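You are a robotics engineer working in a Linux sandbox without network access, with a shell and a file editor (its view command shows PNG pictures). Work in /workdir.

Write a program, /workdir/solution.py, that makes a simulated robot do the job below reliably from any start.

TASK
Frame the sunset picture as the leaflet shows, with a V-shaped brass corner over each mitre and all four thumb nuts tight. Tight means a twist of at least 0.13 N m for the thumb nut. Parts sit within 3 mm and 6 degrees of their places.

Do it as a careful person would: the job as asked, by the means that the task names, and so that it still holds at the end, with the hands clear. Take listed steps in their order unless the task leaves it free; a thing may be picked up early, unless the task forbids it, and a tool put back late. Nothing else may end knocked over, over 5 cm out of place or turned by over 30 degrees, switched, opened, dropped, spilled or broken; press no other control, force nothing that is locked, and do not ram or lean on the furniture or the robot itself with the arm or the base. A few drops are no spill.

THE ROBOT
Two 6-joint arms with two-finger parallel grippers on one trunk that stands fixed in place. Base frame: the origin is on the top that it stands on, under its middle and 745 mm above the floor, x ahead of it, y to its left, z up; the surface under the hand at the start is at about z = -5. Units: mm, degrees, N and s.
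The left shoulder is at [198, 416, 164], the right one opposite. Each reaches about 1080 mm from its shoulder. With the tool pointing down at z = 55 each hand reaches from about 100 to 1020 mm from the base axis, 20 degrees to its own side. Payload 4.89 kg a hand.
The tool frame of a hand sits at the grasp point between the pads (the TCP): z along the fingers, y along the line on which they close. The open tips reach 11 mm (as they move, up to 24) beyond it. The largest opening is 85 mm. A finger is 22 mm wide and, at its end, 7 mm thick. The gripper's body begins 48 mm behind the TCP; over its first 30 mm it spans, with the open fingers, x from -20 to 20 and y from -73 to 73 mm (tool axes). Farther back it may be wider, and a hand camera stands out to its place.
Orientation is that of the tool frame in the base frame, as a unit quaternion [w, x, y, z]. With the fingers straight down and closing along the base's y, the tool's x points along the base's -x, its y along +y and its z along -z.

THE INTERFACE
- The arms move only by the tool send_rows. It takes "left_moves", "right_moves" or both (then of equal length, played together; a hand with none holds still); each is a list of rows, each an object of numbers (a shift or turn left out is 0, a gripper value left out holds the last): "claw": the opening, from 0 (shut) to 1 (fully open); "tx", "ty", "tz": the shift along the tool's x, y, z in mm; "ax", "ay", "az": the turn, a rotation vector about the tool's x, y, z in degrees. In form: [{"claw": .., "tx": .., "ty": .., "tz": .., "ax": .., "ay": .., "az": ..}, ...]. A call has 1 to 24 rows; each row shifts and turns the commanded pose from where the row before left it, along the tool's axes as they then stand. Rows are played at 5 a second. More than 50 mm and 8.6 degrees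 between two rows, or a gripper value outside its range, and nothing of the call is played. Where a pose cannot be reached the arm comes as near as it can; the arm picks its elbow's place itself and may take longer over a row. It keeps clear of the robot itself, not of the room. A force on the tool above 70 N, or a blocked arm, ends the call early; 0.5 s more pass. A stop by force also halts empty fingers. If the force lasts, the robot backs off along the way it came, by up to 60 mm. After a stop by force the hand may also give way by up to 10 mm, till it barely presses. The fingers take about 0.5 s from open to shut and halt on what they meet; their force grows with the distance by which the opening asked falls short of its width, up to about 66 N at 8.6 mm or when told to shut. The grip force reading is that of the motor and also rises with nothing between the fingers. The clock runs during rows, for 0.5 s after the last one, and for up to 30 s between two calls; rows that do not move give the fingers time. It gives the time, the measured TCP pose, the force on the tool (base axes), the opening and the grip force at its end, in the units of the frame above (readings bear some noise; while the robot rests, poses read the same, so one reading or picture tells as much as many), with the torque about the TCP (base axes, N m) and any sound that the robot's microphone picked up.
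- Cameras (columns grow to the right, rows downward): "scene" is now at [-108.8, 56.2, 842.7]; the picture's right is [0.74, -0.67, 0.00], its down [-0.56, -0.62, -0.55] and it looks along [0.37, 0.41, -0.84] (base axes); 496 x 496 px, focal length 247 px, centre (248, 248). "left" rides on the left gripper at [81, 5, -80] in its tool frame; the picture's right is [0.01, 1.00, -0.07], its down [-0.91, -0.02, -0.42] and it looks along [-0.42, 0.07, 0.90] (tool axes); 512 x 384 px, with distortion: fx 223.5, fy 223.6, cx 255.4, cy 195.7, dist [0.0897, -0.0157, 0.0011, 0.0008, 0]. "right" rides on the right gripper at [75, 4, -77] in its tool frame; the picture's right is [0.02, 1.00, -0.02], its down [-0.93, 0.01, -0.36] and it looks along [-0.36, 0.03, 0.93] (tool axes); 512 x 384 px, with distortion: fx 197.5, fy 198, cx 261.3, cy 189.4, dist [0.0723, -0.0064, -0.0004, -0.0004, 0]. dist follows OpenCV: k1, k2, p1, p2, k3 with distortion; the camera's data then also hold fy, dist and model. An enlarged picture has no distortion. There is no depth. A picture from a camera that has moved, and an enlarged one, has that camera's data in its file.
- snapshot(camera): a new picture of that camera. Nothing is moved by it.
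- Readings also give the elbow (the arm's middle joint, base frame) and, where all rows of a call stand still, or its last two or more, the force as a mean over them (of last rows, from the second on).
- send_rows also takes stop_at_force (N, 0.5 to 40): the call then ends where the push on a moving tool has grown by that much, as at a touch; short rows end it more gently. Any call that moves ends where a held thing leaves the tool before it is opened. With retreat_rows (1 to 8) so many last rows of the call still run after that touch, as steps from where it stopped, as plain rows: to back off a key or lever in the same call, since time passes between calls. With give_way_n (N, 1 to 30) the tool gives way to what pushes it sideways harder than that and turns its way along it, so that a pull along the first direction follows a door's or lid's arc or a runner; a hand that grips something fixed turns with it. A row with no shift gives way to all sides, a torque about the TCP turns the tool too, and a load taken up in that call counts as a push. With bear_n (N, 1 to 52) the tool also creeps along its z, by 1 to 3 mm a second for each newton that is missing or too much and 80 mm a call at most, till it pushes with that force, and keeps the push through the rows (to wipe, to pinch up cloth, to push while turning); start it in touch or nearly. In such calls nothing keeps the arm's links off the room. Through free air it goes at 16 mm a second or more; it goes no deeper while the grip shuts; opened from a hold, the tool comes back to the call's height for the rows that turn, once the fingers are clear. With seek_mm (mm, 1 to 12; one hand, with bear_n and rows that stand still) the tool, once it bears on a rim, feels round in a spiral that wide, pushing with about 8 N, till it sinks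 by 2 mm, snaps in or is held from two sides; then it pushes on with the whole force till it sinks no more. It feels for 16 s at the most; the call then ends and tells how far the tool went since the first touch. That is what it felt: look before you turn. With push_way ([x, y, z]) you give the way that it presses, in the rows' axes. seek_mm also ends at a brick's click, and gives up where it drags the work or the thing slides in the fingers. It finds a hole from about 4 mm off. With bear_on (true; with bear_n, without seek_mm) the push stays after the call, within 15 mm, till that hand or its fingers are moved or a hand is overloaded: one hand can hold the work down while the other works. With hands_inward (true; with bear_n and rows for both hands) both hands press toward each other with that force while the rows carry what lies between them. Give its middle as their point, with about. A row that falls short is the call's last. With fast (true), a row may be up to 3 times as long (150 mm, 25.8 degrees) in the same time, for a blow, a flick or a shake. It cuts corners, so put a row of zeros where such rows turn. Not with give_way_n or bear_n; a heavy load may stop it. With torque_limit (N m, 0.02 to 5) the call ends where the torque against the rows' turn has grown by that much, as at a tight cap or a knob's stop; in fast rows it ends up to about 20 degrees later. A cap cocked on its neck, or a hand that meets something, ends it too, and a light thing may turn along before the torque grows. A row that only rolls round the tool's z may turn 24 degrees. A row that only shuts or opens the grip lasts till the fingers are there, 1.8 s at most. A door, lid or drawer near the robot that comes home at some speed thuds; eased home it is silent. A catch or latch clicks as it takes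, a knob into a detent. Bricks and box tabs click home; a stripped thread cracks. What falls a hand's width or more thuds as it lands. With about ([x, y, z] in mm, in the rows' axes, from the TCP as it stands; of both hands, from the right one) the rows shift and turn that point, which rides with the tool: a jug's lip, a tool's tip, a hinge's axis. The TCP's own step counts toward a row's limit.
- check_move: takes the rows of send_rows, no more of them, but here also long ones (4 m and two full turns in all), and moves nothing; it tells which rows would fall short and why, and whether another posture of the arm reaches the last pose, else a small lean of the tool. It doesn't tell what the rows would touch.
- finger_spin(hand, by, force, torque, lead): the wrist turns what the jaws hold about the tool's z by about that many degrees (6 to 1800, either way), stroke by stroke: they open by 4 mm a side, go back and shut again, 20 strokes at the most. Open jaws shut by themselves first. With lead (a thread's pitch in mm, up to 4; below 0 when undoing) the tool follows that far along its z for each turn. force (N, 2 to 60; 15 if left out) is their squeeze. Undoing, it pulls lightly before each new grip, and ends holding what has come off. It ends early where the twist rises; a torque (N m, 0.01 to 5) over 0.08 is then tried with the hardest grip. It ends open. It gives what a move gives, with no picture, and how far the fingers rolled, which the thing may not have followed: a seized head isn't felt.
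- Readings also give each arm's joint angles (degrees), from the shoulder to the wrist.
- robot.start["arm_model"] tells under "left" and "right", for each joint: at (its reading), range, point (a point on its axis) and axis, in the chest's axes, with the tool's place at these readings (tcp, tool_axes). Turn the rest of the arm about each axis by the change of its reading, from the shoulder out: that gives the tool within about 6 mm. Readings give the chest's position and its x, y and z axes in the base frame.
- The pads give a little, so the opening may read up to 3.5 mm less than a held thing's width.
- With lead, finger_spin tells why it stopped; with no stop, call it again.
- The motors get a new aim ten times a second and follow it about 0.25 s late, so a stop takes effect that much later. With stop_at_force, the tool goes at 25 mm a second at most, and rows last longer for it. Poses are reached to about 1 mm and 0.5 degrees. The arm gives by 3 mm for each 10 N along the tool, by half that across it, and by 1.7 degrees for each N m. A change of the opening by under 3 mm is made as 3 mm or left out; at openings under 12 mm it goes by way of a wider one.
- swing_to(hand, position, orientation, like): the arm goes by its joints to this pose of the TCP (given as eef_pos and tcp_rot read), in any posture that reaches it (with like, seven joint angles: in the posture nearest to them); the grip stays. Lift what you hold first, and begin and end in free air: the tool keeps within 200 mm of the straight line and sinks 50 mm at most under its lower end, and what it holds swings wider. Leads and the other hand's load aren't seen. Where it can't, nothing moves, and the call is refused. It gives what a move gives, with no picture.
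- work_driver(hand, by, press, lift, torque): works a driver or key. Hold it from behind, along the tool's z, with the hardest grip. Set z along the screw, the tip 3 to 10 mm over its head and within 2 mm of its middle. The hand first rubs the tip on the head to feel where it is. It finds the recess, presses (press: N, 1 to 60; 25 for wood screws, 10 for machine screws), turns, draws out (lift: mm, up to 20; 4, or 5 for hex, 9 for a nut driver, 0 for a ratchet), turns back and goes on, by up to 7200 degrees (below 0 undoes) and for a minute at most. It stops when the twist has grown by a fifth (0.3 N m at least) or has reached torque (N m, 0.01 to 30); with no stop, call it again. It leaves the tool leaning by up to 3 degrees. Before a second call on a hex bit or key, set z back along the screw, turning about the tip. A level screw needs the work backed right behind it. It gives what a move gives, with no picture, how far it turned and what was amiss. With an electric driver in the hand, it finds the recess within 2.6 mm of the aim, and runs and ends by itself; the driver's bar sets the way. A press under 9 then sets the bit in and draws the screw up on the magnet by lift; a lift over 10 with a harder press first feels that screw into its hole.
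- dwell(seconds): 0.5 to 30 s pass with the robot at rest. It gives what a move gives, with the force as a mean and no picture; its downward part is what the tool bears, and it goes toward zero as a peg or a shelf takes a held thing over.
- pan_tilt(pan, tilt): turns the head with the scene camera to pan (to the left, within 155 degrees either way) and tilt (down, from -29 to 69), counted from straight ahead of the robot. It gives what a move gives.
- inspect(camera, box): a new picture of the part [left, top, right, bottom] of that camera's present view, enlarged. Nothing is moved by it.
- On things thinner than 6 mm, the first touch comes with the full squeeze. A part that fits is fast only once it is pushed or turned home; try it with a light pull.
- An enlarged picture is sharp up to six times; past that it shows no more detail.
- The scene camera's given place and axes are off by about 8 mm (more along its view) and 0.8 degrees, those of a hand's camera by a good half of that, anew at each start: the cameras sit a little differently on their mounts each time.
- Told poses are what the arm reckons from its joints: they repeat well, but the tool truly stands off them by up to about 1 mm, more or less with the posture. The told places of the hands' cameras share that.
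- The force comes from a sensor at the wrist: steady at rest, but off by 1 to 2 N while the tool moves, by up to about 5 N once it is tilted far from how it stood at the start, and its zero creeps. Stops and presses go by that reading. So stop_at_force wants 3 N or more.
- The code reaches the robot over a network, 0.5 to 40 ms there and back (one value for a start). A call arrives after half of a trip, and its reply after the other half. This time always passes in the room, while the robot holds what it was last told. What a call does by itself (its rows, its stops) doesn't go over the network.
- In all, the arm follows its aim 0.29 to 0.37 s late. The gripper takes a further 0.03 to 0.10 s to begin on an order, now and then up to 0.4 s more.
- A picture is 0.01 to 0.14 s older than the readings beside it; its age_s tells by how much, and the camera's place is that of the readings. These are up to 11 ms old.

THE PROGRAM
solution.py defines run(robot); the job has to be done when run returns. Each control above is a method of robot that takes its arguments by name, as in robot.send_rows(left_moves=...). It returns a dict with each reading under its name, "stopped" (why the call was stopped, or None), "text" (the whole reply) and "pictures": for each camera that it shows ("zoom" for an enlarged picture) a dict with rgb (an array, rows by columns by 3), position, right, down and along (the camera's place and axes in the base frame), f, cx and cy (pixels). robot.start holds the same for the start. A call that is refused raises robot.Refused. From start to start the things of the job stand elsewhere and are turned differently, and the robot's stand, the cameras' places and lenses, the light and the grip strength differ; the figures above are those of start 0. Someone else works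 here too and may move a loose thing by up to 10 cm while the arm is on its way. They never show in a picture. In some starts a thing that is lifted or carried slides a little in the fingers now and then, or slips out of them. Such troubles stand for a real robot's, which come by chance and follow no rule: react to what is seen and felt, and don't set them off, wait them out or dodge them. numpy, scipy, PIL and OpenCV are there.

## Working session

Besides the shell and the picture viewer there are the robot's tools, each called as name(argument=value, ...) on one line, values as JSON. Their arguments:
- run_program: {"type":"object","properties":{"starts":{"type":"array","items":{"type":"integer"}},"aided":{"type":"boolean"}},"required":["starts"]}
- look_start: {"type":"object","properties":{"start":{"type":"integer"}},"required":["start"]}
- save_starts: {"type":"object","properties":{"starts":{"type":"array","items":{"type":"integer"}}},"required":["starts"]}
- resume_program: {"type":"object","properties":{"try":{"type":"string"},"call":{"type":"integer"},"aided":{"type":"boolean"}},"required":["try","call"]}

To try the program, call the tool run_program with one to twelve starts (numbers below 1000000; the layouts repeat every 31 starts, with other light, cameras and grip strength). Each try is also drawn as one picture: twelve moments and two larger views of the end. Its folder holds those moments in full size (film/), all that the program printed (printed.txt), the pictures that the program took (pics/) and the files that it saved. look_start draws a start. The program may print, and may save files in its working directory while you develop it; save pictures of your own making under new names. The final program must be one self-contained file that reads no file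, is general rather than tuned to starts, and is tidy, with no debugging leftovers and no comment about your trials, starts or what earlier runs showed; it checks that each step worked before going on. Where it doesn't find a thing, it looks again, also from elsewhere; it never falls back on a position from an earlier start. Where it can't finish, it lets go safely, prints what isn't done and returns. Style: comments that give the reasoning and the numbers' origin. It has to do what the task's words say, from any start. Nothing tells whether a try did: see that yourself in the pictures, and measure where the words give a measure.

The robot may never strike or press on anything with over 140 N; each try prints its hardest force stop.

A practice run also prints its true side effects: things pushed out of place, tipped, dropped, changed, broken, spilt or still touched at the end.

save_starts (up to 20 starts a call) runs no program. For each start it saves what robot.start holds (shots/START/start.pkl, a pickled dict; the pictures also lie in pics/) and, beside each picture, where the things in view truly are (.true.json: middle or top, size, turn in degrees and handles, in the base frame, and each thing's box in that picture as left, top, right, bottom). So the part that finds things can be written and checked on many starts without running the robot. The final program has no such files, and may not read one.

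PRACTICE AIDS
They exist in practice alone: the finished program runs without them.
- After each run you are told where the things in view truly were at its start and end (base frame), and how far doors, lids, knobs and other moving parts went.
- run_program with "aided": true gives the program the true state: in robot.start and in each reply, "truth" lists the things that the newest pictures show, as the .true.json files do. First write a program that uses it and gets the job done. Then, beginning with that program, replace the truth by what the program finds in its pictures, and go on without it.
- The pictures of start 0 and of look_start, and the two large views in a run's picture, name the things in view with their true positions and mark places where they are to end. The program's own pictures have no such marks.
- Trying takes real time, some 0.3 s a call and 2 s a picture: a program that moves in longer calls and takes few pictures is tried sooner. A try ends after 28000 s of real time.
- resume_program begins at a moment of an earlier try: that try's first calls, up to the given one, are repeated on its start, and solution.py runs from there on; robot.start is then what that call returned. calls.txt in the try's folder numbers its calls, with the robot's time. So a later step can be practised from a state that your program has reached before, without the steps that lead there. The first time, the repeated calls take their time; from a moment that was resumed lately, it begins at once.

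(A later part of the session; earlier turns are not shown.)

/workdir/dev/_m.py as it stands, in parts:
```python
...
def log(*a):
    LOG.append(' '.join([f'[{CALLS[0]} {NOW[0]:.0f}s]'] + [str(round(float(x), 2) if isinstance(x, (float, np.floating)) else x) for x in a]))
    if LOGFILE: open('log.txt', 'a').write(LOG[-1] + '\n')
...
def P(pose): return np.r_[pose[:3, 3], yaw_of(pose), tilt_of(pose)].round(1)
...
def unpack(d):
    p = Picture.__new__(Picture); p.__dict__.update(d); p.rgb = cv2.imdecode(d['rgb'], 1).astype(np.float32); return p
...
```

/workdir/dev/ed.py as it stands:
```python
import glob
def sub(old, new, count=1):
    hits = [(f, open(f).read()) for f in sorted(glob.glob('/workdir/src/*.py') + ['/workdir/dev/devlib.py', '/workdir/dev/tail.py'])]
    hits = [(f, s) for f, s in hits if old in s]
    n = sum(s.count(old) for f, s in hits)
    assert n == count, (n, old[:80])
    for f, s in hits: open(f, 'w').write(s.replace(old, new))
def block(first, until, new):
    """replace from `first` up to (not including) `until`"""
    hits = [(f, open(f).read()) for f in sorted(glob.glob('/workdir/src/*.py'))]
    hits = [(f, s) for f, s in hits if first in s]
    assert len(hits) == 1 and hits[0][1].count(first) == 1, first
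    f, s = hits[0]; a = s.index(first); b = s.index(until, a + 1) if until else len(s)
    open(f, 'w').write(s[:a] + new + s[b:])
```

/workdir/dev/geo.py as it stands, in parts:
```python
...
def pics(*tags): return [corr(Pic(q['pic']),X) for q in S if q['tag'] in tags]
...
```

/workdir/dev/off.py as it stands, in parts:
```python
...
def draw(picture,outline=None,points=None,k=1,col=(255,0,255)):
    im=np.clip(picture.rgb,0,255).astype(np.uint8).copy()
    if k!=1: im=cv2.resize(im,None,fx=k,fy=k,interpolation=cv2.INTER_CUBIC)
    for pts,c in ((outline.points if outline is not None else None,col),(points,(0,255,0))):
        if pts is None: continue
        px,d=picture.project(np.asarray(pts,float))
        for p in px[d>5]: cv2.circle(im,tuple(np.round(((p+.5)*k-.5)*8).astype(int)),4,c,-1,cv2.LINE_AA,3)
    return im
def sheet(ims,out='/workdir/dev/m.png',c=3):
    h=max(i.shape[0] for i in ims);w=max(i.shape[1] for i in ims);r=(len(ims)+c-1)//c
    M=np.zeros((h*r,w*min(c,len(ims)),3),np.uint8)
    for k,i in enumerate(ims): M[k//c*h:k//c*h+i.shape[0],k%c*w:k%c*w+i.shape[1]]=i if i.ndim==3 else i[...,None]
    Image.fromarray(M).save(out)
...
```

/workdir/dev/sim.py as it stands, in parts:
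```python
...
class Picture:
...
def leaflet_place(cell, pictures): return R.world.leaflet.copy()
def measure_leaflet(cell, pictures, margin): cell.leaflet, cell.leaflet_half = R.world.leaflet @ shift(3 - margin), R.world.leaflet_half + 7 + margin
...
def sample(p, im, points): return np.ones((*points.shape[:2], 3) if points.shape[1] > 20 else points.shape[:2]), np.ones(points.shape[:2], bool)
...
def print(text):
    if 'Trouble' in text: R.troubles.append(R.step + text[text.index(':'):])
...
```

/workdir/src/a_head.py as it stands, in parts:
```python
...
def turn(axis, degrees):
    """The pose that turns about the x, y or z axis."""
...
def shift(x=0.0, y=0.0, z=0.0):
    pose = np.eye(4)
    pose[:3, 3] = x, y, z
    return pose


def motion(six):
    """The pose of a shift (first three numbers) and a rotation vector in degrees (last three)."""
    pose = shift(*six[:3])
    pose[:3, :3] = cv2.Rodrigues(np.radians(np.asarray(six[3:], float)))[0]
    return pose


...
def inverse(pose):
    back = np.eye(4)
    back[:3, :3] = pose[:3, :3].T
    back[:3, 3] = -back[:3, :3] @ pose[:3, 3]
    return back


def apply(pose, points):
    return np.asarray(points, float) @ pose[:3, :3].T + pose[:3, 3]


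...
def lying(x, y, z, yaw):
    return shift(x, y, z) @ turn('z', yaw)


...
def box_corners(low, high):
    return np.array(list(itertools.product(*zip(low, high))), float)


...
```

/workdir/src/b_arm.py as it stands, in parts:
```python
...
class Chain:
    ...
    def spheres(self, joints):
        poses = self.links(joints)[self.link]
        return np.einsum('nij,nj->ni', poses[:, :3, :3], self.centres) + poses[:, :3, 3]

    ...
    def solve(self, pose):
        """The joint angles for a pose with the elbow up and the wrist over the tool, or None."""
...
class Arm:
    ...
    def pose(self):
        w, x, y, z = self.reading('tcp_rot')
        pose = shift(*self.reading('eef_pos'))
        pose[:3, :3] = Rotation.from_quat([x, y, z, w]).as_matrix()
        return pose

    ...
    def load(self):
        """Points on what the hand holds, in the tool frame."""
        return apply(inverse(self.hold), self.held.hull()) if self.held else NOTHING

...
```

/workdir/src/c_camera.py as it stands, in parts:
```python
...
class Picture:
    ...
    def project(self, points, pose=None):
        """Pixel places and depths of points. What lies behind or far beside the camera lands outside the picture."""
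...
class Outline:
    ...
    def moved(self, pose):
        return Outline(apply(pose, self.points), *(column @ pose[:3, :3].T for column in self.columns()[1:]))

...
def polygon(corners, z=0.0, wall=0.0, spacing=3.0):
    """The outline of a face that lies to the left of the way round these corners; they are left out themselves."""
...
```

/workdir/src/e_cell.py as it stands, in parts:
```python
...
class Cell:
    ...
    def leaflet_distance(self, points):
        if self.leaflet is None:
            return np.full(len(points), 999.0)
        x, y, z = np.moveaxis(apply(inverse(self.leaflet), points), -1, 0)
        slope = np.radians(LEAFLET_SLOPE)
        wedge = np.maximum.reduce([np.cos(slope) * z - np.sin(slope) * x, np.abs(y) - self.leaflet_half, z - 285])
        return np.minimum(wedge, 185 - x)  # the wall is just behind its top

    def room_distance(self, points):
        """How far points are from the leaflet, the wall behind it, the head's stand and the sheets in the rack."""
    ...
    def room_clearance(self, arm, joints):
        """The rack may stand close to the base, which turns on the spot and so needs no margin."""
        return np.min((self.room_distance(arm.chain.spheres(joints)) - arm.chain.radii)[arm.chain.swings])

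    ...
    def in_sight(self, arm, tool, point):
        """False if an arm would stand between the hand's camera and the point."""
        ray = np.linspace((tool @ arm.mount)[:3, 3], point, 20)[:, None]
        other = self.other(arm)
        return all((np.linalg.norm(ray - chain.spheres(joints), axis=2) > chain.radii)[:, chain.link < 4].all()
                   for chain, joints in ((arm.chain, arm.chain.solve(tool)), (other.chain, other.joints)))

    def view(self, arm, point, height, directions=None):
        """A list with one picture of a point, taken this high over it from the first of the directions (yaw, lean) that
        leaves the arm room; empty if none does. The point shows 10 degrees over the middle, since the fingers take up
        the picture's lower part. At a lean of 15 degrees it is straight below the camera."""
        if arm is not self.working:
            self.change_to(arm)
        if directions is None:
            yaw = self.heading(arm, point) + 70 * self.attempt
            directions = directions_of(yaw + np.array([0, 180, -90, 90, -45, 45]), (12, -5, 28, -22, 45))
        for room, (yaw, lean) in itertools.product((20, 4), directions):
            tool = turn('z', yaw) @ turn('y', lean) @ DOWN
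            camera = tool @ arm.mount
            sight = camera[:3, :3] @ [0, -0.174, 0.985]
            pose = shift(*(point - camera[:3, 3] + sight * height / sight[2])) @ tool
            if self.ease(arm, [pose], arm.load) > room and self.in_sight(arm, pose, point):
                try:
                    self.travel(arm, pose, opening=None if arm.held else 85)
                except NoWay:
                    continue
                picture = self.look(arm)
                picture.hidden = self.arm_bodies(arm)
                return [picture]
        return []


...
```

View /workdir/dev/m.png

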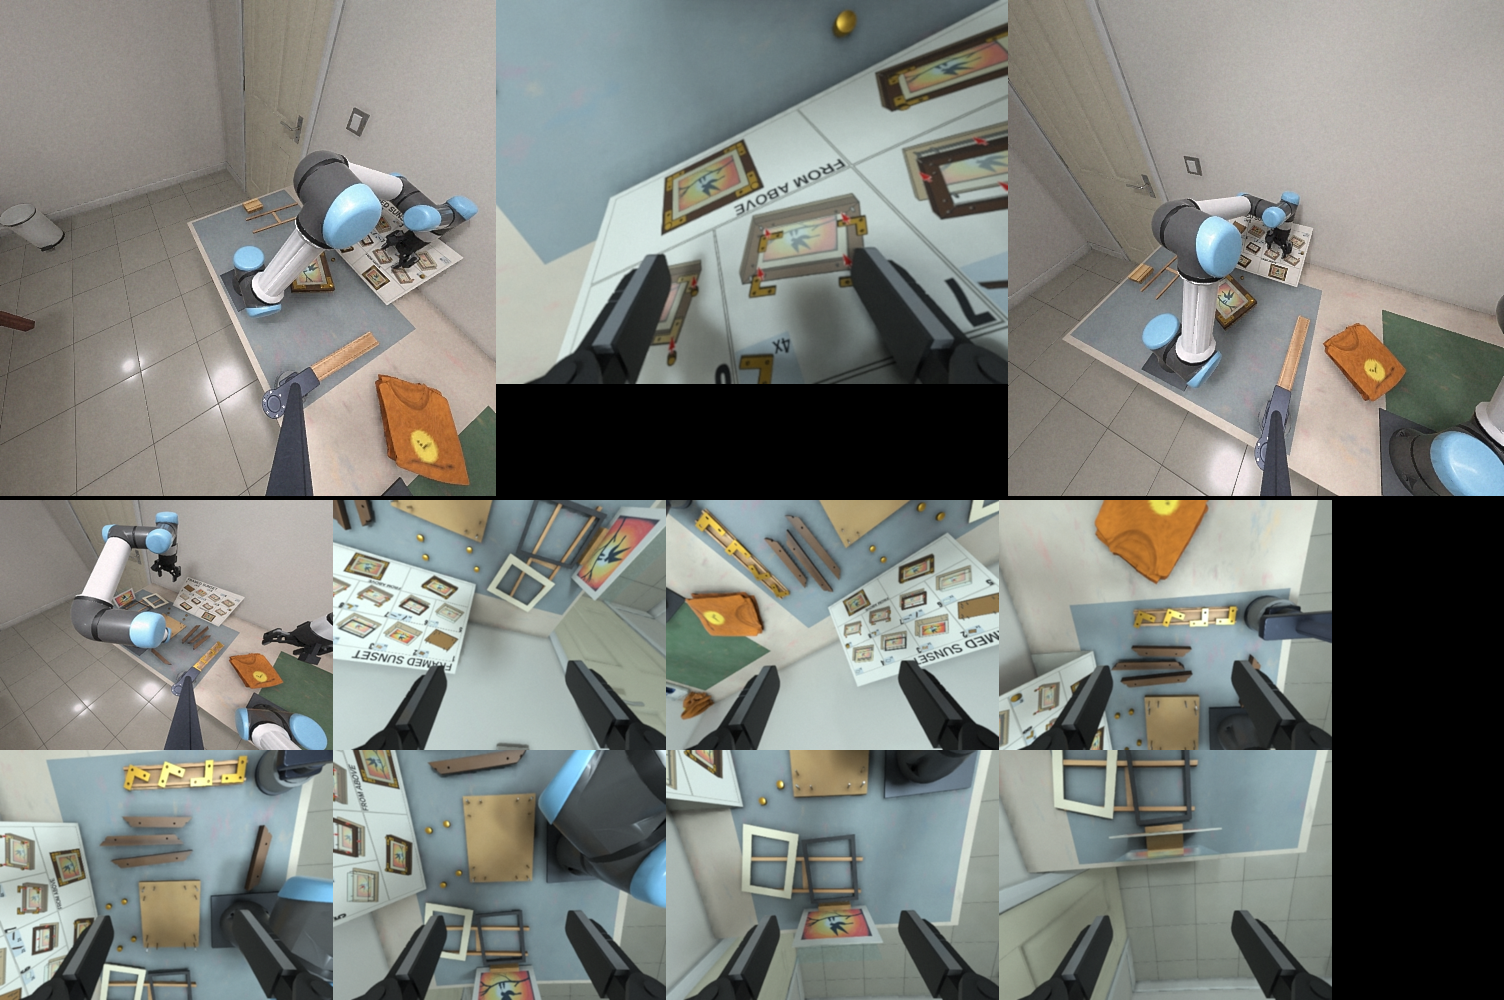

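```bash
cd /workdir && grep -n "LEAFLET_SLOPE =" src/*.py; grep -n "class Chain" -B14 -A34 src/b_arm.py | cut -d- -f2-; cat > dev/t129.py <<'E'
exec(open('/workdir/dev/off.py').read())
cell=load(None,'runs/069_start471/state_16.pkl')
def pic(n):
    f=glob.glob(f'runs/071_start478/pics/{n:03d}_*.png')[0]; d=json.load(open(f[:-3]+'json')); d['rgb']=np.array(Image.open(f).convert('RGB'))
    return Picture(d)
cell.table=-7.5
n=lambda f:int(f.split('/')[-1].split('_')[0])
fs=sorted(glob.glob('runs/071_start478/pics/*.png'),key=n)[6:12]; builtins.print([f.split('/')[-1] for f in fs])
measure_leaflet(cell,[pic(n(f)) for f in fs],2); builtins.print(LOG, P(cell.leaflet), cell.leaflet_half)
arm=cell.left
from scipy.spatial.transform import Rotation as R
tool=shift(588.3,188.6,150.8); tool[:3,:3]=R.from_quat([0.202,0.974,0.028,-0.102]).as_matrix()
j=arm.chain.solve(tool); builtins.print(j, cell.room_clearance(arm,j))
tips=apply(tool,[(x,y,11) for x in(-11,11) for y in(-50,50)]); builtins.print(tips, cell.leaflet_distance(tips))
builtins.print((cell.room_distance(arm.chain.spheres(j))-arm.chain.radii)[arm.chain.link==5])
E
python3 dev/t129.py; grep -l "framing leaflet" shots/13/pics/*.json shots/*/pics/*.true.json | head -2; python3 - <<'E'
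import json,glob
for f in glob.glob('/workdir/shots/*/pics/*.true.json')[:60]:
    d=json.load(open(f)); d=d if isinstance(d,list) else d.get('things',[])
    for t in d:
        if t['name']=='framing leaflet': print(f.split('/')[3],t['centre'],t['size'],t['yaw'])
E
```

```text
src/d_parts.py:23:LEAFLET_SLOPE = 54.0  # degrees from the level; it is 400 to 440 mm wide and up to 280 high

# ---------------------------------------------------------------------------------------------------------------------
# The arms

LANDING = np.array([0.3, 0.3, 0.3, 0.1, 0.1, 0.1])  # the scatter of the pose read about the pose commanded
NOTHING = np.zeros((0, 3))
TIPS = (11.0, 7.0)  # half the size of the shut finger tips, along the tool's x and y


def tip_reach(opening):
    """How far the finger tips reach beyond the TCP: they swing on 57 mm links, from 11 mm (open) to 24 mm (shut)."""
    return np.sqrt(57.15 ** 2 - (opening / 2 - 4.9) ** 2) - 32.7


15:class Chain:
    """An arm's kinematics from robot.start['arm_model'], and its links as rows of spheres."""

    def __init__(self, model, chest):
        used = [i for i, axis in enumerate(model['axis']) if np.any(axis)]
        self.used = used
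        self.at = np.array(model['at'])[used]
        self.range = np.array(model['range'])[used]
        self.points = apply(chest, model['point'])[used]
        self.axes = unit(np.array(model['axis'])[used] @ chest[:3, :3].T)
        u, _, vt = np.linalg.svd(np.array(model['tool_axes']).T)
        self.tool = shift(*model['tcp'])
        self.tool[:3, :3] = u @ vt
        self.tool = chest @ self.tool
        self.base = self.points[0]
        self.roll_sign = np.sign(self.axes[5] @ self.tool[:3, 2])
        # The joint housings and tubes, with radii as the scene camera shows them.
        base, shoulder, elbow, wrist1, wrist2, flange = self.points
        side = unit(shoulder - base)
        wrist3 = flange - 100 * self.tool[:3, 2]
        tubes = [(0, base - [0, 0, 100], base + [0, 0, 20], 66), (0, base, shoulder + 20 * side, 62),
                 (1, shoulder, elbow + 131 * side, 52), (2, elbow + 150 * side, elbow, 58), (2, elbow, wrist1, 42),
                 (3, wrist1 - 20 * side, wrist2, 42), (4, wrist2, wrist3, 42),
                 (5, wrist3 - 20 * self.tool[:3, 2], flange + 35 * self.tool[:3, 2], 42)]
        balls = [(link, a + share * (b - a), radius) for link, a, b, radius in tubes
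                 for share in np.linspace(0, 1, 2 + int(np.linalg.norm(b - a) / radius))]
        # The knuckles (73 mm to either side) and the hand camera on its bracket.
        hand = [((0, y, z), 22) for y in (-50, -25, 0, 25, 50) for z in (-75, -50)]
        hand += [((x, y, z), 24) for x, z in ((55, -115), (84, -100)) for y in (-10, 15)]
        balls += [(5, apply(self.tool, point), radius) for point, radius in hand]
        self.link, self.centres, self.radii = (np.array(column) for column in zip(*balls))
        self.swings = np.linalg.norm((self.centres - base)[:, :2], axis=1) > 1

    def links(self, joints):
        poses, pose = [], np.eye(4)
['017_left.png', '020_left.png', '024_left.png', '027_left.png', '031_left.png', '034_scene.png']
['[714 0s] leaflet 0.36 [541.  285.   -7.5  -2.    0. ]', '[714 0s] leaflet [533.5 283.2  -7.5  -1.    0. ] 213.9 0.72'] [531.5 283.3  -7.5  -1.    0. ] 218.90019584236398
[ 11.62  21.27  91.6  101.15  93.21 -11.49] 29.744586924350898
[[576.17 139.55 137.07]
 [616.06 231.23 138.4 ]
 [556.42 148.07 141.69]
 [596.31 239.76 143.02]] [46.77 16.61 65.58 35.42]
[ 35.01  42.33  49.65  56.97  48.92  70.45  59.91  62.91  52.37  55.37  44.83  47.83  37.29  40.29  29.74 120.29 112.75 138.76 131.22]
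shots/10/pics/000_left.true.json
shots/10/pics/000_right.true.json
3 [619.0, 74.0, 121.0] [400.0, 184.0, 253.0] -88.0
3 [619.0, 74.0, 121.0] [400.0, 184.0, 253.0] -88.0
3 [619.0, 74.0, 121.0] [400.0, 184.0, 253.0] -88.0
23 [615.0, -36.0, 135.0] [429.0, 197.0, 271.0] -94.0
23 [615.0, -36.0, 135.0] [429.0, 197.0, 271.0] -94.0
23 [615.0, -36.0, 135.0] [429.0, 197.0, 271.0] -94.0
5 [603.0, 43.0, 133.0] [436.0, 200.0, 276.0] -90.0
5 [603.0, 43.0, 133.0] [436.0, 200.0, 276.0] -90.0
5 [603.0, 43.0, 133.0] [436.0, 200.0, 276.0] -90.0
17 [599.0, 43.0, 129.0] [428.0, 196.0, 271.0] -87.0
17 [599.0, 43.0, 129.0] [428.0, 196.0, 271.0] -87.0
17 [599.0, 43.0, 129.0] [428.0, 196.0, 271.0] -87.0
2 [636.0, 85.0, 128.0] [409.0, 188.0, 258.0] -94.0
2 [636.0, 85.0, 128.0] [409.0, 188.0, 258.0] -94.0
2 [636.0, 85.0, 128.0] [409.0, 188.0, 258.0] -94.0
25 [616.0, -75.0, 129.0] [409.0, 188.0, 258.0] -92.0
25 [616.0, -75.0, 129.0] [409.0, 188.0, 258.0] -92.0
25 [616.0, -75.0, 129.0] [409.0, 188.0, 258.0] -92.0
6 [611.0, 165.0, 125.0] [406.0, 186.0, 256.0] -87.0
6 [611.0, 165.0, 125.0] [406.0, 186.0, 256.0] -87.0
6 [611.0, 165.0, 125.0] [406.0, 186.0, 256.0] -87.0
14 [623.0, 7.0, 116.0] [399.0, 183.0, 252.0] -86.0
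14 [623.0, 7.0, 116.0] [399.0, 183.0, 252.0] -86.0
14 [623.0, 7.0, 116.0] [399.0, 183.0, 252.0] -86.0
29 [633.0, -109.0, 129.0] [418.0, 192.0, 264.0] -97.0
29 [633.0, -109.0, 129.0] [418.0, 192.0, 264.0] -97.0
29 [633.0, -109.0, 129.0] [418.0, 192.0, 264.0] -97.0
30 [644.0, -9.0, 134.0] [429.0, 197.0, 271.0] -84.0
30 [644.0, -9.0, 134.0] [429.0, 197.0, 271.0] -84.0
30 [644.0, -9.0, 134.0] [429.0, 197.0, 271.0] -84.0
24 [633.0, 114.0, 128.0] [407.0, 187.0, 257.0] -85.0
24 [633.0, 114.0, 128.0] [407.0, 187.0, 257.0] -85.0
24 [633.0, 114.0, 128.0] [407.0, 187.0, 257.0] -85.0
```

```bash
cd /workdir; cat > dev/t130.py <<'E'
exec(open('/workdir/dev/off.py').read())
def pic(run,n):
    f=glob.glob(f'runs/{run}/pics/{n:03d}_*.png')[0]; d=json.load(open(f[:-3]+'json')); d['rgb']=np.array(Image.open(f).convert('RGB'))
    return Picture(d)
L=lying(634,262,-7.5,-1)@shift(-101)
o=polygon([(344,-220),(0,-220),(0,220),(344,220)],spacing=8).moved(L@turn('y',-54))
sheet([draw(pic(r,n),o) for r,n in [('071_start478',6),('071_start478',10),('071_start478',854),('071_start478',24),('072_start478',799),('072_start478',798)]])
E
python3 dev/t130.py
```

```text
(no output)
```

View /workdir/dev/m.png

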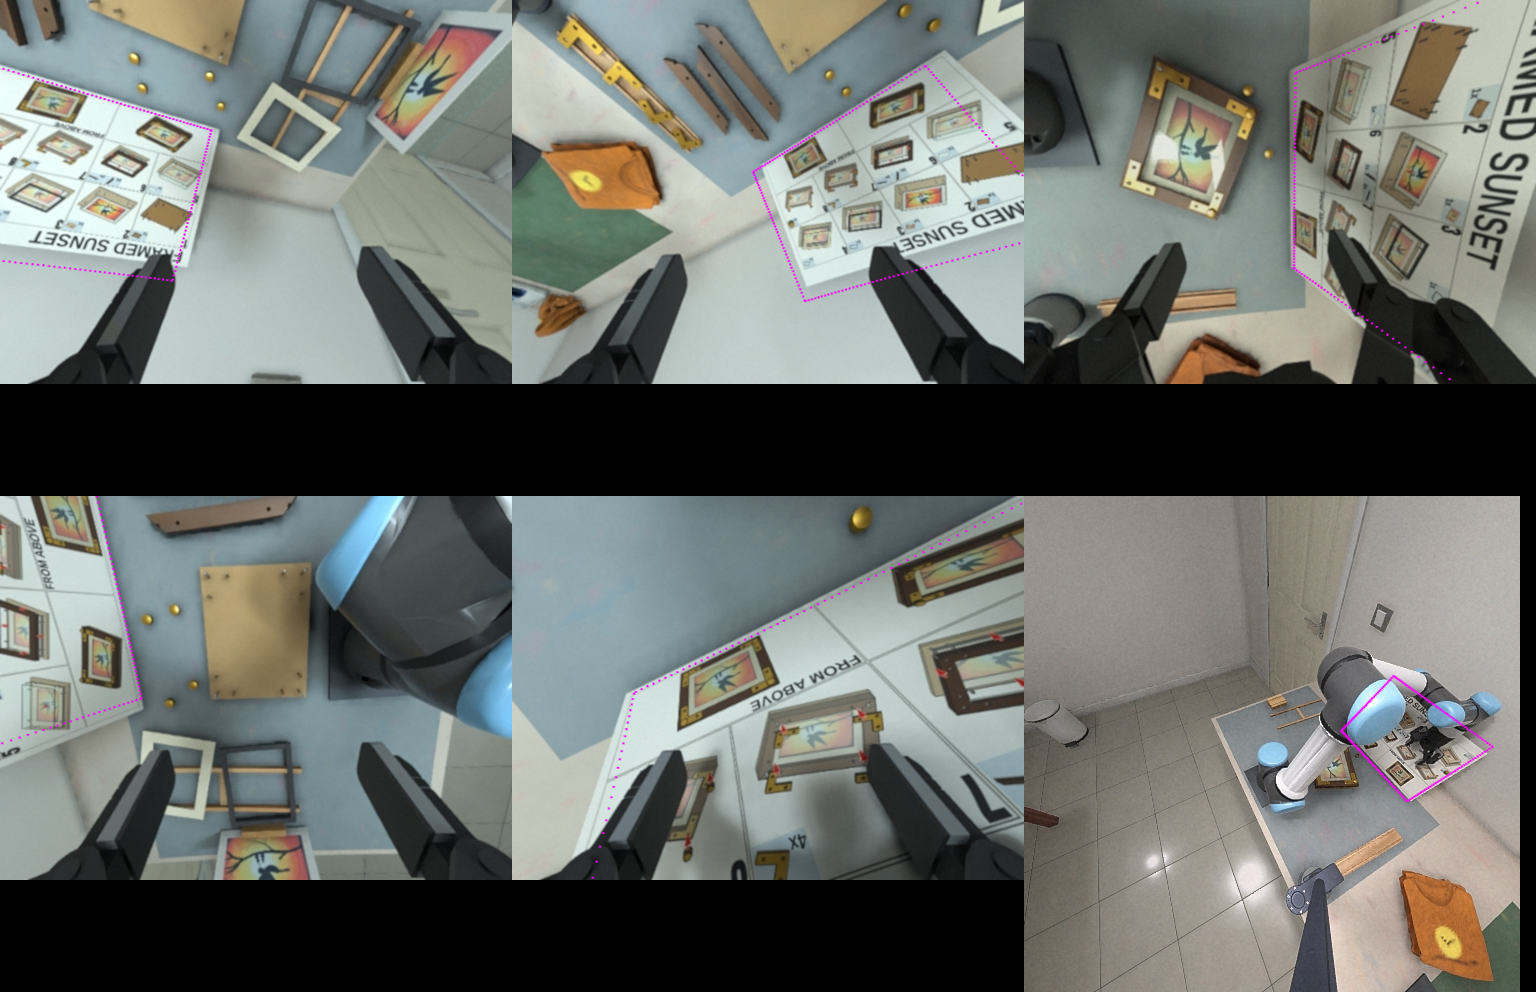

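```bash
cd /workdir && cat > dev/t131.py <<'E'
exec(open('/workdir/dev/off.py').read())
from scipy.optimize import differential_evolution
ims=[]
for run in sys.argv[1:]:
    cell=load(None,f'runs/{run}/state_2.pkl')
    ps=[unpack(d) for d in pickle.load(open(f'runs/{run}/pics.pkl','rb'))[:9]]
    ps=[p for p in ps if p.rgb.shape[0]==384][:7]
    truth=[t for p in ps for t in (p.truth or []) if t['name']=='framing leaflet']
    for p in ps: p.pose=p.told@motion(cell.left.camera_error)
    base=polygon([(1,-1),(0,-1),(0,1),(1,1)],spacing=0.03)
    def outline(v): return polygon([(v[5],-v[3]),(0,-v[3]),(0,v[3]),(v[5],v[3])],spacing=10).moved(cell.leaflet@lying(v[0],v[1],0,v[2])@turn('y',-v[4]))
    L=[cv2.GaussianBlur(np.log(p.rgb.min(2)+10),(0,0),0.7) for p in ps]
    def cost(v):
        o=outline(v); s=0
        for p,l in zip(ps,L):
            a,seen=sample(p,l,np.array([o.points-3*o.outward,o.points+3*o.outward]))
            s+=np.sum(np.clip(a[0]-a[1],-.15,.15)*seen.all(0))
        return -s/len(o.points)
    r=differential_evolution(cost,[(-10,20),(-35,35),(-3,3),(195,240),(50,66),(280,360)],seed=1,popsize=10,maxiter=60,tol=1e-3,polish=False)
    builtins.print(run,r.x.round(1),round(r.fun,3),P(cell.leaflet),round(cell.leaflet_half),truth and (truth[0]['centre'],truth[0]['size'],truth[0]['yaw']),flush=True)
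    ims+=[draw(p,outline(r.x)) for p in (ps[0],ps[1],ps[3])]
sheet(ims)
E
timeout 200 python3 dev/t131.py 069_start471 069_start468 069_start462
```

```text
069_start471 [ -6.9   7.7   0.2 207.4  53.8 291.9] -0.172 [517.7 162.9  -3.    3.4   0. ] 212 []
069_start468 [-10.   20.8  -0.1 195.6  58.6 287.6] -0.145 [528.9  67.5  -5.4   2.4   0. ] 214 []
069_start462 [ -7.7   0.9   0.  207.9  58.6 283.8] -0.197 [543.1 142.   -3.6  -6.7   0. ] 219 []
```

View /workdir/dev/m.png

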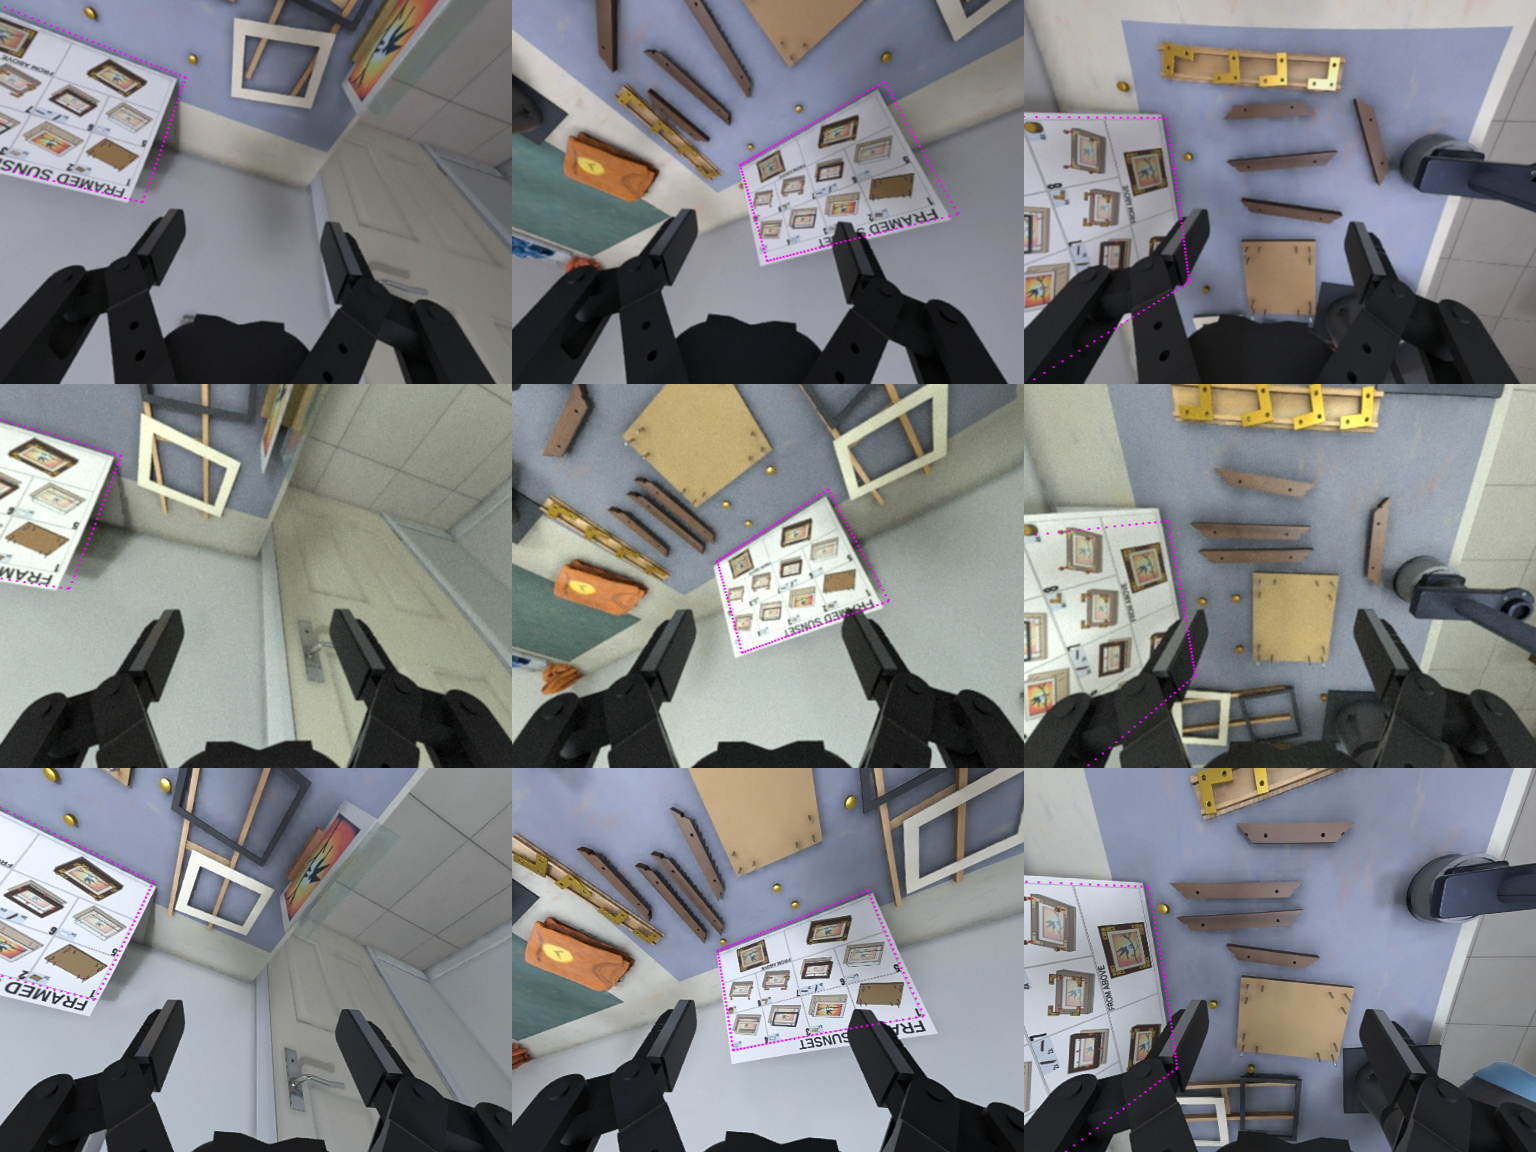

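```bash
cd /workdir && cat > dev/t132.py <<'E'
exec(open('/workdir/dev/off.py').read())
from scipy.optimize import least_squares
D={'069_start471':[((179,79),(366,86)),((130,203),(439,219))],'069_start462':[((155,115),(361,120)),((92,248),(425,266))],'069_start468':[((114,72),(312,111)),((60,206),(372,224))]}
for run,pairs in D.items():
    cell=load(None,f'runs/{run}/state_2.pkl')
    ps=[unpack(d) for d in pickle.load(open(f'runs/{run}/pics.pkl','rb'))[:4]]
    ps=[p for p in ps if p.rgb.shape[0]==384][:2]
    for p in ps: p.pose=p.told@motion(cell.left.camera_error)
    X=[]
    for px in pairs:
        r=least_squares(lambda x:np.concatenate([p.project(x[None])[0][0]-q for p,q in zip(ps,px)]),[600,300,100.]); X.append(apply(inverse(cell.leaflet),r.x))
        builtins.print(run,X[-1],np.abs(r.fun).max().round(1),cell.leaflet_half.round(),cell.leaflet_distance(r.x[None]))
    d=X[1]-X[0]; builtins.print('  slope',np.degrees(np.arctan2(d[2],d[0])).round(1),np.linalg.norm(d).round())
E
python3 dev/t132.py; grep -n "LEAFLET_SLOPE\|leaflet_distance" src/*.py dev/sim.py | cut -c1-190; cat dev/simall.sh; sed -n 1,200p dev/sim.py | grep -n "leaflet" | cut -c1-260
```

```text
069_start471 [  0.37 202.66  -2.64] 1.2 212.0 [-1.85]
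069_start471 [152.85 201.39 250.79] 0.7 212.0 [23.75]
  slope 59.0 296.0
069_start462 [-15.29 216.72  14.19] 0.1 219.0 [20.71]
069_start462 [163.96 217.42 265.72] 1.2 219.0 [21.04]
  slope 54.5 309.0
069_start468 [ -2.06 202.23  -0.04] 0.6 214.0 [1.65]
069_start468 [148.06 202.96 249.15] 1.7 214.0 [26.66]
  slope 58.9 291.0
src/d_parts.py:23:LEAFLET_SLOPE = 54.0  # degrees from the level; it is 400 to 440 mm wide and up to 280 high
src/e_cell.py:86:    def leaflet_distance(self, points):
src/e_cell.py:90:        slope = np.radians(LEAFLET_SLOPE)
src/e_cell.py:98:        distance = np.minimum(distance, self.leaflet_distance(points))
src/e_cell.py:191:            to_leaflet = min(np.min(self.leaflet_distance(arm.chain.spheres(joints)) - arm.chain.radii),
src/e_cell.py:192:                             np.min(self.leaflet_distance(apply(arm.chain.forward(joints), load))))
src/e_cell.py:239:                return np.min(self.leaflet_distance(centres) - radii) > 110 and self.room_clearance(arm, joints) > 20
src/f_find.py:112:    board = np.where(up[..., None] > 0, apply(turn('y', -LEAFLET_SLOPE), board), board)
src/f_find.py:137:    sides = sides[sides.points[:, 0] < 249].moved(turn('y', -LEAFLET_SLOPE))
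src/f_find.py:261:            score *= colours.at(apply(pose, face)).mean() * (cell.leaflet_distance(pose[:3, 3]) > -12) / 2
src/f_find.py:343:        if cell.leaflet_distance(block[:3, 3]) > 20:
dev/sim.py:23:            self.note('leaflet', np.min(W.leaflet_distance(S) - c.radii))
#!/bin/bash
cd /workdir; export OMP_NUM_THREADS=1 OPENBLAS_NUM_THREADS=1
(python3 dev/sim.py $(seq 0 2 ${1:-30}) > /tmp/sa.txt & python3 dev/sim.py $(seq 1 2 ${1:-30}) > /tmp/sb.txt; wait); sort -n /tmp/sa.txt /tmp/sb.txt | sed 's/leaflet=/L/; s/sheet=/S/; s/arm=/A/' | cut -c1-260
8:        self.size = ([t['size'] for t in W.things if 'leaflet' in t['name']] or [[430, 196, 270]])[0]; W.leaflet_half = self.size[0] / 2
23:            self.note('leaflet', np.min(W.leaflet_distance(S) - c.radii))
40:def leaflet_place(cell, pictures): return R.world.leaflet.copy()
41:def measure_leaflet(cell, pictures, margin): cell.leaflet, cell.leaflet_half = R.world.leaflet @ shift(3 - margin), R.world.leaflet_half + 7 + margin
70:        d += [box_distance(apply(inverse(lying(*t['centre'], t['yaw'])), self.points)[..., :2], -np.array(t['size'][:2]) / 2, np.array(t['size'][:2]) / 2) for t in R.world.things if any(w in t['name'] for w in ('rest', 'rack', 'leaflet'))]
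```

```bash
cd /workdir && cat > /tmp/e.py <<'E'
exec(open('/workdir/dev/ed.py').read())
sub("LEAFLET_SLOPE = 54.0  # degrees from the level; it is 400 to 440 mm wide and up to 280 high",
    "LEAFLET_SLOPE = 60.0  # degrees from the level, by its corners in two views; it is 400 to 440 mm wide and up to 280 high")
sub("""            if self.ease(arm, [pose], arm.load) > room and self.in_sight(arm, pose, point):
""", """            tips = apply(pose, box_corners((-11, -50, 0), (11, 50, 11)))  # the open fingers' ends
            ease = min(self.ease(arm, [pose], arm.load), self.leaflet_distance(tips).min() - 5)
            if ease > room and self.in_sight(arm, pose, point):
""")
sub("(cell.leaflet_distance(pose[:3, 3]) > -12) / 2", "(cell.leaflet_distance(pose[:3, 3]) > -6) / 2")
E
python3 /tmp/e.py
cat > dev/t133.py <<'E'
exec(open('/workdir/dev/off.py').read())
T={}
for f in glob.glob('shots/*/pics/*.true.json'):
    d=json.load(open(f)); d=d if isinstance(d,list) else d.get('things',[])
    for t in d:
        if t['name']=='framing leaflet': T[int(f.split('/')[1])%31]=t
done=set(); t0=time.time()
for f in sorted(glob.glob('runs/0[4-6]*/state_1.pkl'))[::-1]:
    run=f.split('/')[1]; lay=int(run.split('start')[1])%31
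    if lay in done or lay%2!=int(sys.argv[1]) or time.time()-t0>100: continue
    try: cell=load(None,f); ds=pickle.load(open(f'runs/{run}/pics.pkl','rb'))[:12]
    except Exception: continue
    ps=[unpack(d) for d in ds]; sc=[i for i,p in enumerate(ps) if p.rgb.shape[0]!=384]
    if len(sc)<2 or sc[0]!=0 or sc[1]<6: continue
    done.add(lay); sv=ps[3:sc[1]+1]; out=f'{lay:2d}'
    for LEAFLET_SLOPE in (54,60):
        try:
            leaflet_place(cell,ps[:3]); m0=LOG[-1].split()[3]; measure_leaflet(cell,sv,2); m1=LOG[-2].split()[3]; sh=LOG[-1].split()[-1]
        except Trouble as e: out+=' | FAIL'; continue
        out+=f' | marks {m0} {m1} share {sh} half {cell.leaflet_half:.0f}'
        if lay in T:
            t=T[lay]; e=inverse(lying(*t['centre'][:2],0,t['yaw']+90)@shift(-t['size'][1]/2))@cell.leaflet
            out+=f' err {e[0,3]:.0f} {e[1,3]:.0f} {cell.leaflet_half-t["size"][0]/2:+.0f}'
    builtins.print(out,flush=True)
E
export OMP_NUM_THREADS=1; (timeout 150 python3 dev/t133.py 0 > /tmp/a0 2>&1 & timeout 150 python3 dev/t133.py 1 > /tmp/a1 2>&1; wait); sort -n /tmp/a0 /tmp/a1 | cut -c1-200
```

```text
 0 | marks 0.57 0.56 share 0.91 half 211 | marks 0.58 0.56 share 1.0 half 209
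 1 | marks 0.51 0.57 share 0.89 half 210 | marks 0.52 0.54 share 0.92 half 208
 2 | marks 0.44 0.48 share 0.91 half 213 err -2 1 +9 | marks 0.45 0.47 share 0.98 half 211 err -2 0 +6
 3 | marks 0.56 0.5 share 0.68 half 223 err 6 -12 +23 | marks 0.55 0.5 share 0.77 half 216 err 6 -7 +16
 4 | marks 0.56 0.54 share 0.89 half 223 err -2 1 +7 | marks 0.56 0.53 share 0.95 half 220 err -2 2 +4
 5 | marks 0.51 0.5 share 0.94 half 224 err 0 -1 +6 | marks 0.5 0.49 share 0.99 half 224 err 0 -1 +6
 6 | marks 0.54 0.5 share 0.85 half 215 err -4 -1 +12 | marks 0.55 0.51 share 0.8 half 217 err -4 1 +14
 7 | marks 0.56 0.45 share 0.87 half 224 | marks 0.56 0.44 share 1.0 half 224
 8 | marks 0.52 0.51 share 0.93 half 218 | marks 0.5 0.49 share 1.0 half 216
 9 | marks 0.56 0.53 share 0.86 half 218 | marks 0.57 0.53 share 0.78 half 216
10 | marks 0.53 0.35 share 0.8 half 223 err -3 2 +18 | marks 0.51 0.35 share 0.87 half 213 err -3 -4 +9
11 | marks 0.5 0.46 share 0.86 half 219 | marks 0.49 0.45 share 0.87 half 218
12 | marks 0.63 0.6 share 0.9 half 212 | marks 0.62 0.59 share 0.98 half 213
13 | marks 0.57 0.51 share 0.88 half 222 | marks 0.54 0.5 share 0.94 half 221
14 | marks 0.47 0.45 share 0.81 half 211 err -2 -8 +11 | marks 0.47 0.45 share 0.78 half 215 err -1 -5 +15
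15 | marks 0.58 0.5 share 0.79 half 212 | marks 0.58 0.5 share 0.75 half 210
16 | marks 0.49 0.51 share 0.87 half 224 err -4 -3 +8 | marks 0.51 0.5 share 0.91 half 219 err -4 -3 +3
17 | marks 0.55 0.52 share 0.83 half 219 err 11 -6 +5 | marks 0.54 0.51 share 0.75 half 219 err 11 -4 +5
18 | marks 0.6 0.51 share 0.85 half 224 err 0 -2 +10 | marks 0.58 0.5 share 0.94 half 218 err 0 0 +3
19 | marks 0.57 0.62 share 0.84 half 213 | marks 0.58 0.59 share 0.82 half 211
20 | marks 0.53 0.46 share 0.81 half 223 | marks 0.52 0.44 share 0.91 half 219
21 | marks 0.46 0.47 share 0.9 half 217 | marks 0.46 0.45 share 1.0 half 216
22 | marks 0.57 0.54 share 0.91 half 216 | marks 0.55 0.52 share 0.91 half 213
23 | marks 0.58 0.55 share 0.91 half 219 err -2 -2 +4 | marks 0.57 0.53 share 0.92 half 215 err -2 -1 +1
24 | marks 0.61 0.58 share 0.89 half 212 err -4 4 +8 | marks 0.61 0.56 share 1.0 half 209 err -4 2 +5
25 | marks 0.6 0.54 share 0.86 half 212 err -3 -2 +7 | marks 0.61 0.53 share 0.98 half 211 err -3 -2 +7
26 | marks 0.51 0.53 share 0.78 half 225 | marks 0.5 0.53 share 0.67 half 222
27 | marks 0.6 0.55 share 0.99 half 217 | marks 0.58 0.55 share 0.88 half 216
28 | marks 0.44 0.44 share 0.92 half 220 | marks 0.43 0.42 share 0.92 half 221
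29 | marks 0.44 0.59 share 0.66 half 218 err 2 -4 +9 | marks 0.44 0.57 share 0.81 half 217 err 1 -1 +8
30 | marks 0.49 0.42 share 0.95 half 220 err -7 -1 +5 | marks 0.45 0.41 share 1.0 half 220 err -7 -0 +5
```

```bash
cd /workdir && timeout 500 dev/simall.sh || (sort -n /tmp/sa.txt /tmp/sb.txt | cut -c1-200); pkill -f dev/sim.py
```

```text
0 79s 435 L46@16 S178@4 A140@0.17 lllll1l1llllllll ['16', '16'] slide   
1 17s 493 L37@16 S50@0.24 A82@0.68 llllllr3r1rrrrrr ['17', '17']    
2 19s 499 L26@6 S44@2 A72@1 llllllllllllll ['11', '13']    
3 25s 483 L32@5 S77@1 A77@1 llllllllllllll3 ['17', '17']    
4 26s 508 L38@18 S39@1 A40@15 l1llllll1lllllll ['17', '17']    
5 25s 531 L32@17 S85@1 A68@16 l1lllllr3r1rrrrrr ['17', '17']    
6 48s 599 L26@19 S85@1 A57@end lllrrl1rrrrllll1 ['16', '15'] slide  ['1r', '1r'] 
7 19s 491 L45@15 S40@1 A72@13 lllllll1llrrrrr ['17', '17']    
8 28s 562 L34@18 S91@1 A59@19 llrrrrlllrrrrr ['17', '16'] slide  ['1r'] 
9 16s 522 L41@18 S82@1 A79@9 lllllllllllllr ['17', '17']    
10 19s 526 L36@16 S19@0.23 A25@9 lllll1ll1rrrrrrr ['16', '17']    
11 13s 445 L52@15 S165@5 A175@0.16 lll1lll1llllllll1 ['17', '17'] slide   
12 11s 429 L27@19 S191@4 A185@0.14 llllllllllllll ['-10', '-25']    
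13 122s 547 L31@7 S161@4 A49@1 lll4lrll1lllllrr ['15', '15'] slide  ['1r', '1r'] 
14 e', 'pane'); R.rack = lying(*(a.centre + b.centre)[:2] / 2, R.world.table, yaw_of(a.pose))     ^^^^ ValueError: not enough values to unpack (expected 2, got 1) 
15 16s 246 L13@7 S76@1 A59@1 lll ['17', '17']    ['7: the left arm finds no clear way to [322. 108.  93.].', '7: the long rail is not where it seemed to be.', 'FAILED']
16 15s 402 L22@5 S73@1 A68@10 llllll3r1rrr ['17', '17']  missing cnnn  
17 17s 451 L11@0.1 S83@1 A43@12 l1lllllllllll ['17', '17']  missing nn  
18 13s 442 L36@18 S80@4 A77@12 lllllll1rrrrr ['17', '17']  missing cn  
19 17s 435 L37@17 S41@1 A60@12 l1lllllllllll ['17', '17']  missing nn  
20 14s 451 L32@18 S58@2 A60@12 lllllllllllll ['17', '17']  missing n  
21 32s 565 L9@17 S86@5 A71@19 llrrlllllllll4r1 ['17', '17'] slide  ['1r'] 
22 15s 500 L23@15 S25@2 A71@0.70 ll1llllllrrrrr ['11', '16']  missing n  
23 20s 500 L40@1 S82@1 A47@15 lllllll1lll3llll ['17', '17']    
24 20s 477 L41@17 S86@1 A55@16 l1llllllllrrrr ['17', '17']  missing n ['1r'] 
25 19s 504 L31@19 S25@0.25 A82@0.90 llllllrrr1r4rrrr ['17', '17']    
26 22s 474 L33@18 S78@1 A52@12 lllllll3llllll ['17', '17']  missing n ['1r'] 
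27 16s 460 L18@17 S38@1 A73@12 lllllllllllll ['17', '17']  missing n  
28 31s 536 L21@17 S104@5 A55@12 llrrrrlllrrrr ['17', '16'] slide missing n  
29 17s 506 L62@17 S74@1 A84@0.79 llrrrrr1rrr3rrrr ['17', '17']    
30 19s 513 L36@end S24@0.23 A72@13 lllllll1lrr3rrrr ['16', '17']    
```

```bash
cd /workdir && export OMP_NUM_THREADS=1; head -3 dev/sim.py | cut -c1-200; mv src src_new && cp -r old/src_v4 src && timeout 100 python3 dev/sim.py 14 15 | cut -c1-250; rm -rf src && mv src_new src; grep -n "def way" -B3 -A48 src/e_cell.py | cut -d- -f2-; grep -n "^WAYS" -B3 -A4 src/*.py | cut -d- -f3-; grep -n "^WAYS" src/*.py
```

```text
# kinematic dry run of the whole job with perfect perception: python3 dev/sim.py layouts...
exec(open('/workdir/dev/lay.py').read()); exec(open('/workdir/src/z_main.py').read())
ATTEMPTS = 2
14 e', 'pane'); R.rack = lying(*(a.centre + b.centre)[:2] / 2, R.world.table, yaw_of(a.pose))     ^^^^ ValueError: not enough values to unpack (expected 2, got 1) 
15 22s 468 leaflet=23@7 sheet=76@1 arm=59@1 lllllllllrrrr ['17', '17']  missing n  
        lowest = apply(pose, np.r_[arm.load, [[0, 0, 24]]])[:, 2].min()
        return shift(z=max(0, self.table + height - lowest)) @ pose

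144:    def way(self, arm, goal, height, straight, radii):
        """Joint angles along a way: up to `height`, to within `radii` of the arm's base, across in a straight line or
        by the joints, and likewise down to the goal. None where the arm cannot follow."""
        chain = arm.chain
        path, tops, ends = [chain.follow(arm.aim, arm.joints)], [], []
        for pose in (arm.aim, goal):  # far out, the arm gains the last of that height while it draws in
            rising = [self.raised(arm, pose, each) for each in np.linspace(height, self.carry, 6)]
            spoke = (pose[:3, 3] - chain.base)[:2]
            tops.append(next((top for top in rising if chain.solve(top) is not None), rising[-1]))
            ends.append(shift(*unit(spoke) * np.clip(np.linalg.norm(spoke), *radii) - spoke) @ rising[0])

        def extend(a, b):
            distance, angle = apart(a, b)
            count = int(max(distance / 40, angle / 8)) + 1
            for i in range(count if distance + angle > 0.5 else 0):
                if path[-1] is not None:
                    path.append(chain.follow(between(a, b, (i + 1) / count), path[-1]))

        extend(arm.aim, tops[0])
        extend(tops[0], ends[0])
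        if straight:
            extend(*ends)
        else:
            first, last = path[-1], chain.solve(goal)
            last = chain.follow(ends[1], last)
            if first is None or last is None:
                return None
            poses = [chain.forward(first + share * (last - first)) for share in np.linspace(0, 1, 9)]
            length, angle = np.sum([apart(a, b) for a, b in zip(poses, poses[1:])], axis=0)
            count = int(max(length / 42, angle / 7.8)) + 1
            for share in np.arange(1, count + 1) / count:  # the joints' way may sag: keep it up
                joints = first + share * (last - first)
                path.append(chain.follow(self.raised(arm, chain.forward(joints), height), joints))
        extend(ends[1], tops[1])
        extend(tops[1], goal)
        return None if any(joints is None or chain.slack(joints) < -3 for joints in path[1:]) else path

    def travel(self, arm, goal, opening=None):
        """Takes the lowest way to the goal that keeps 20 mm clear of everything and 35 mm clear of the leaflet, which a
        touch can knock over; or as clear as its ends are."""
        last = arm.chain.solve(goal)
        if last is None:
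            raise NoWay(f'the {arm.name} arm does not reach {goal[:3, 3].round()}')
        half = (arm.opening if opening is None else opening) / 2 + 7
        load = np.r_[arm.load, [[0, -half, 15], [0, half, 15]]]

        def gaps(joints):
            to_leaflet = min(np.min(self.leaflet_distance(arm.chain.spheres(joints)) - arm.chain.radii),
                             np.min(self.leaflet_distance(apply(arm.chain.forward(joints), load))))
PARKED = (330.0, 430.0)  # a waiting hand's distance from its base, and its height
CARRY = 68.0  # over the table; clears the finished frame, which is 53 mm high
RACK_ZONE = ((-340, 400, 0), (-90, 620, 175))  # from the leaflet's foot: avoided until the upright sheets are found
src/e_cell.py:9:WAYS = [*itertools.product((CARRY, 130, 200, 300), ((0, 2000), (340, 2000)), (True, False)),
        *itertools.product((100, 200, 300, 400), ((340, 600), (340, 480), (300, 300)), (False,))]


class Cell:
src/e_cell.py:9:WAYS = [*itertools.product((CARRY, 130, 200, 300), ((0, 2000), (340, 2000)), (True, False)),
```

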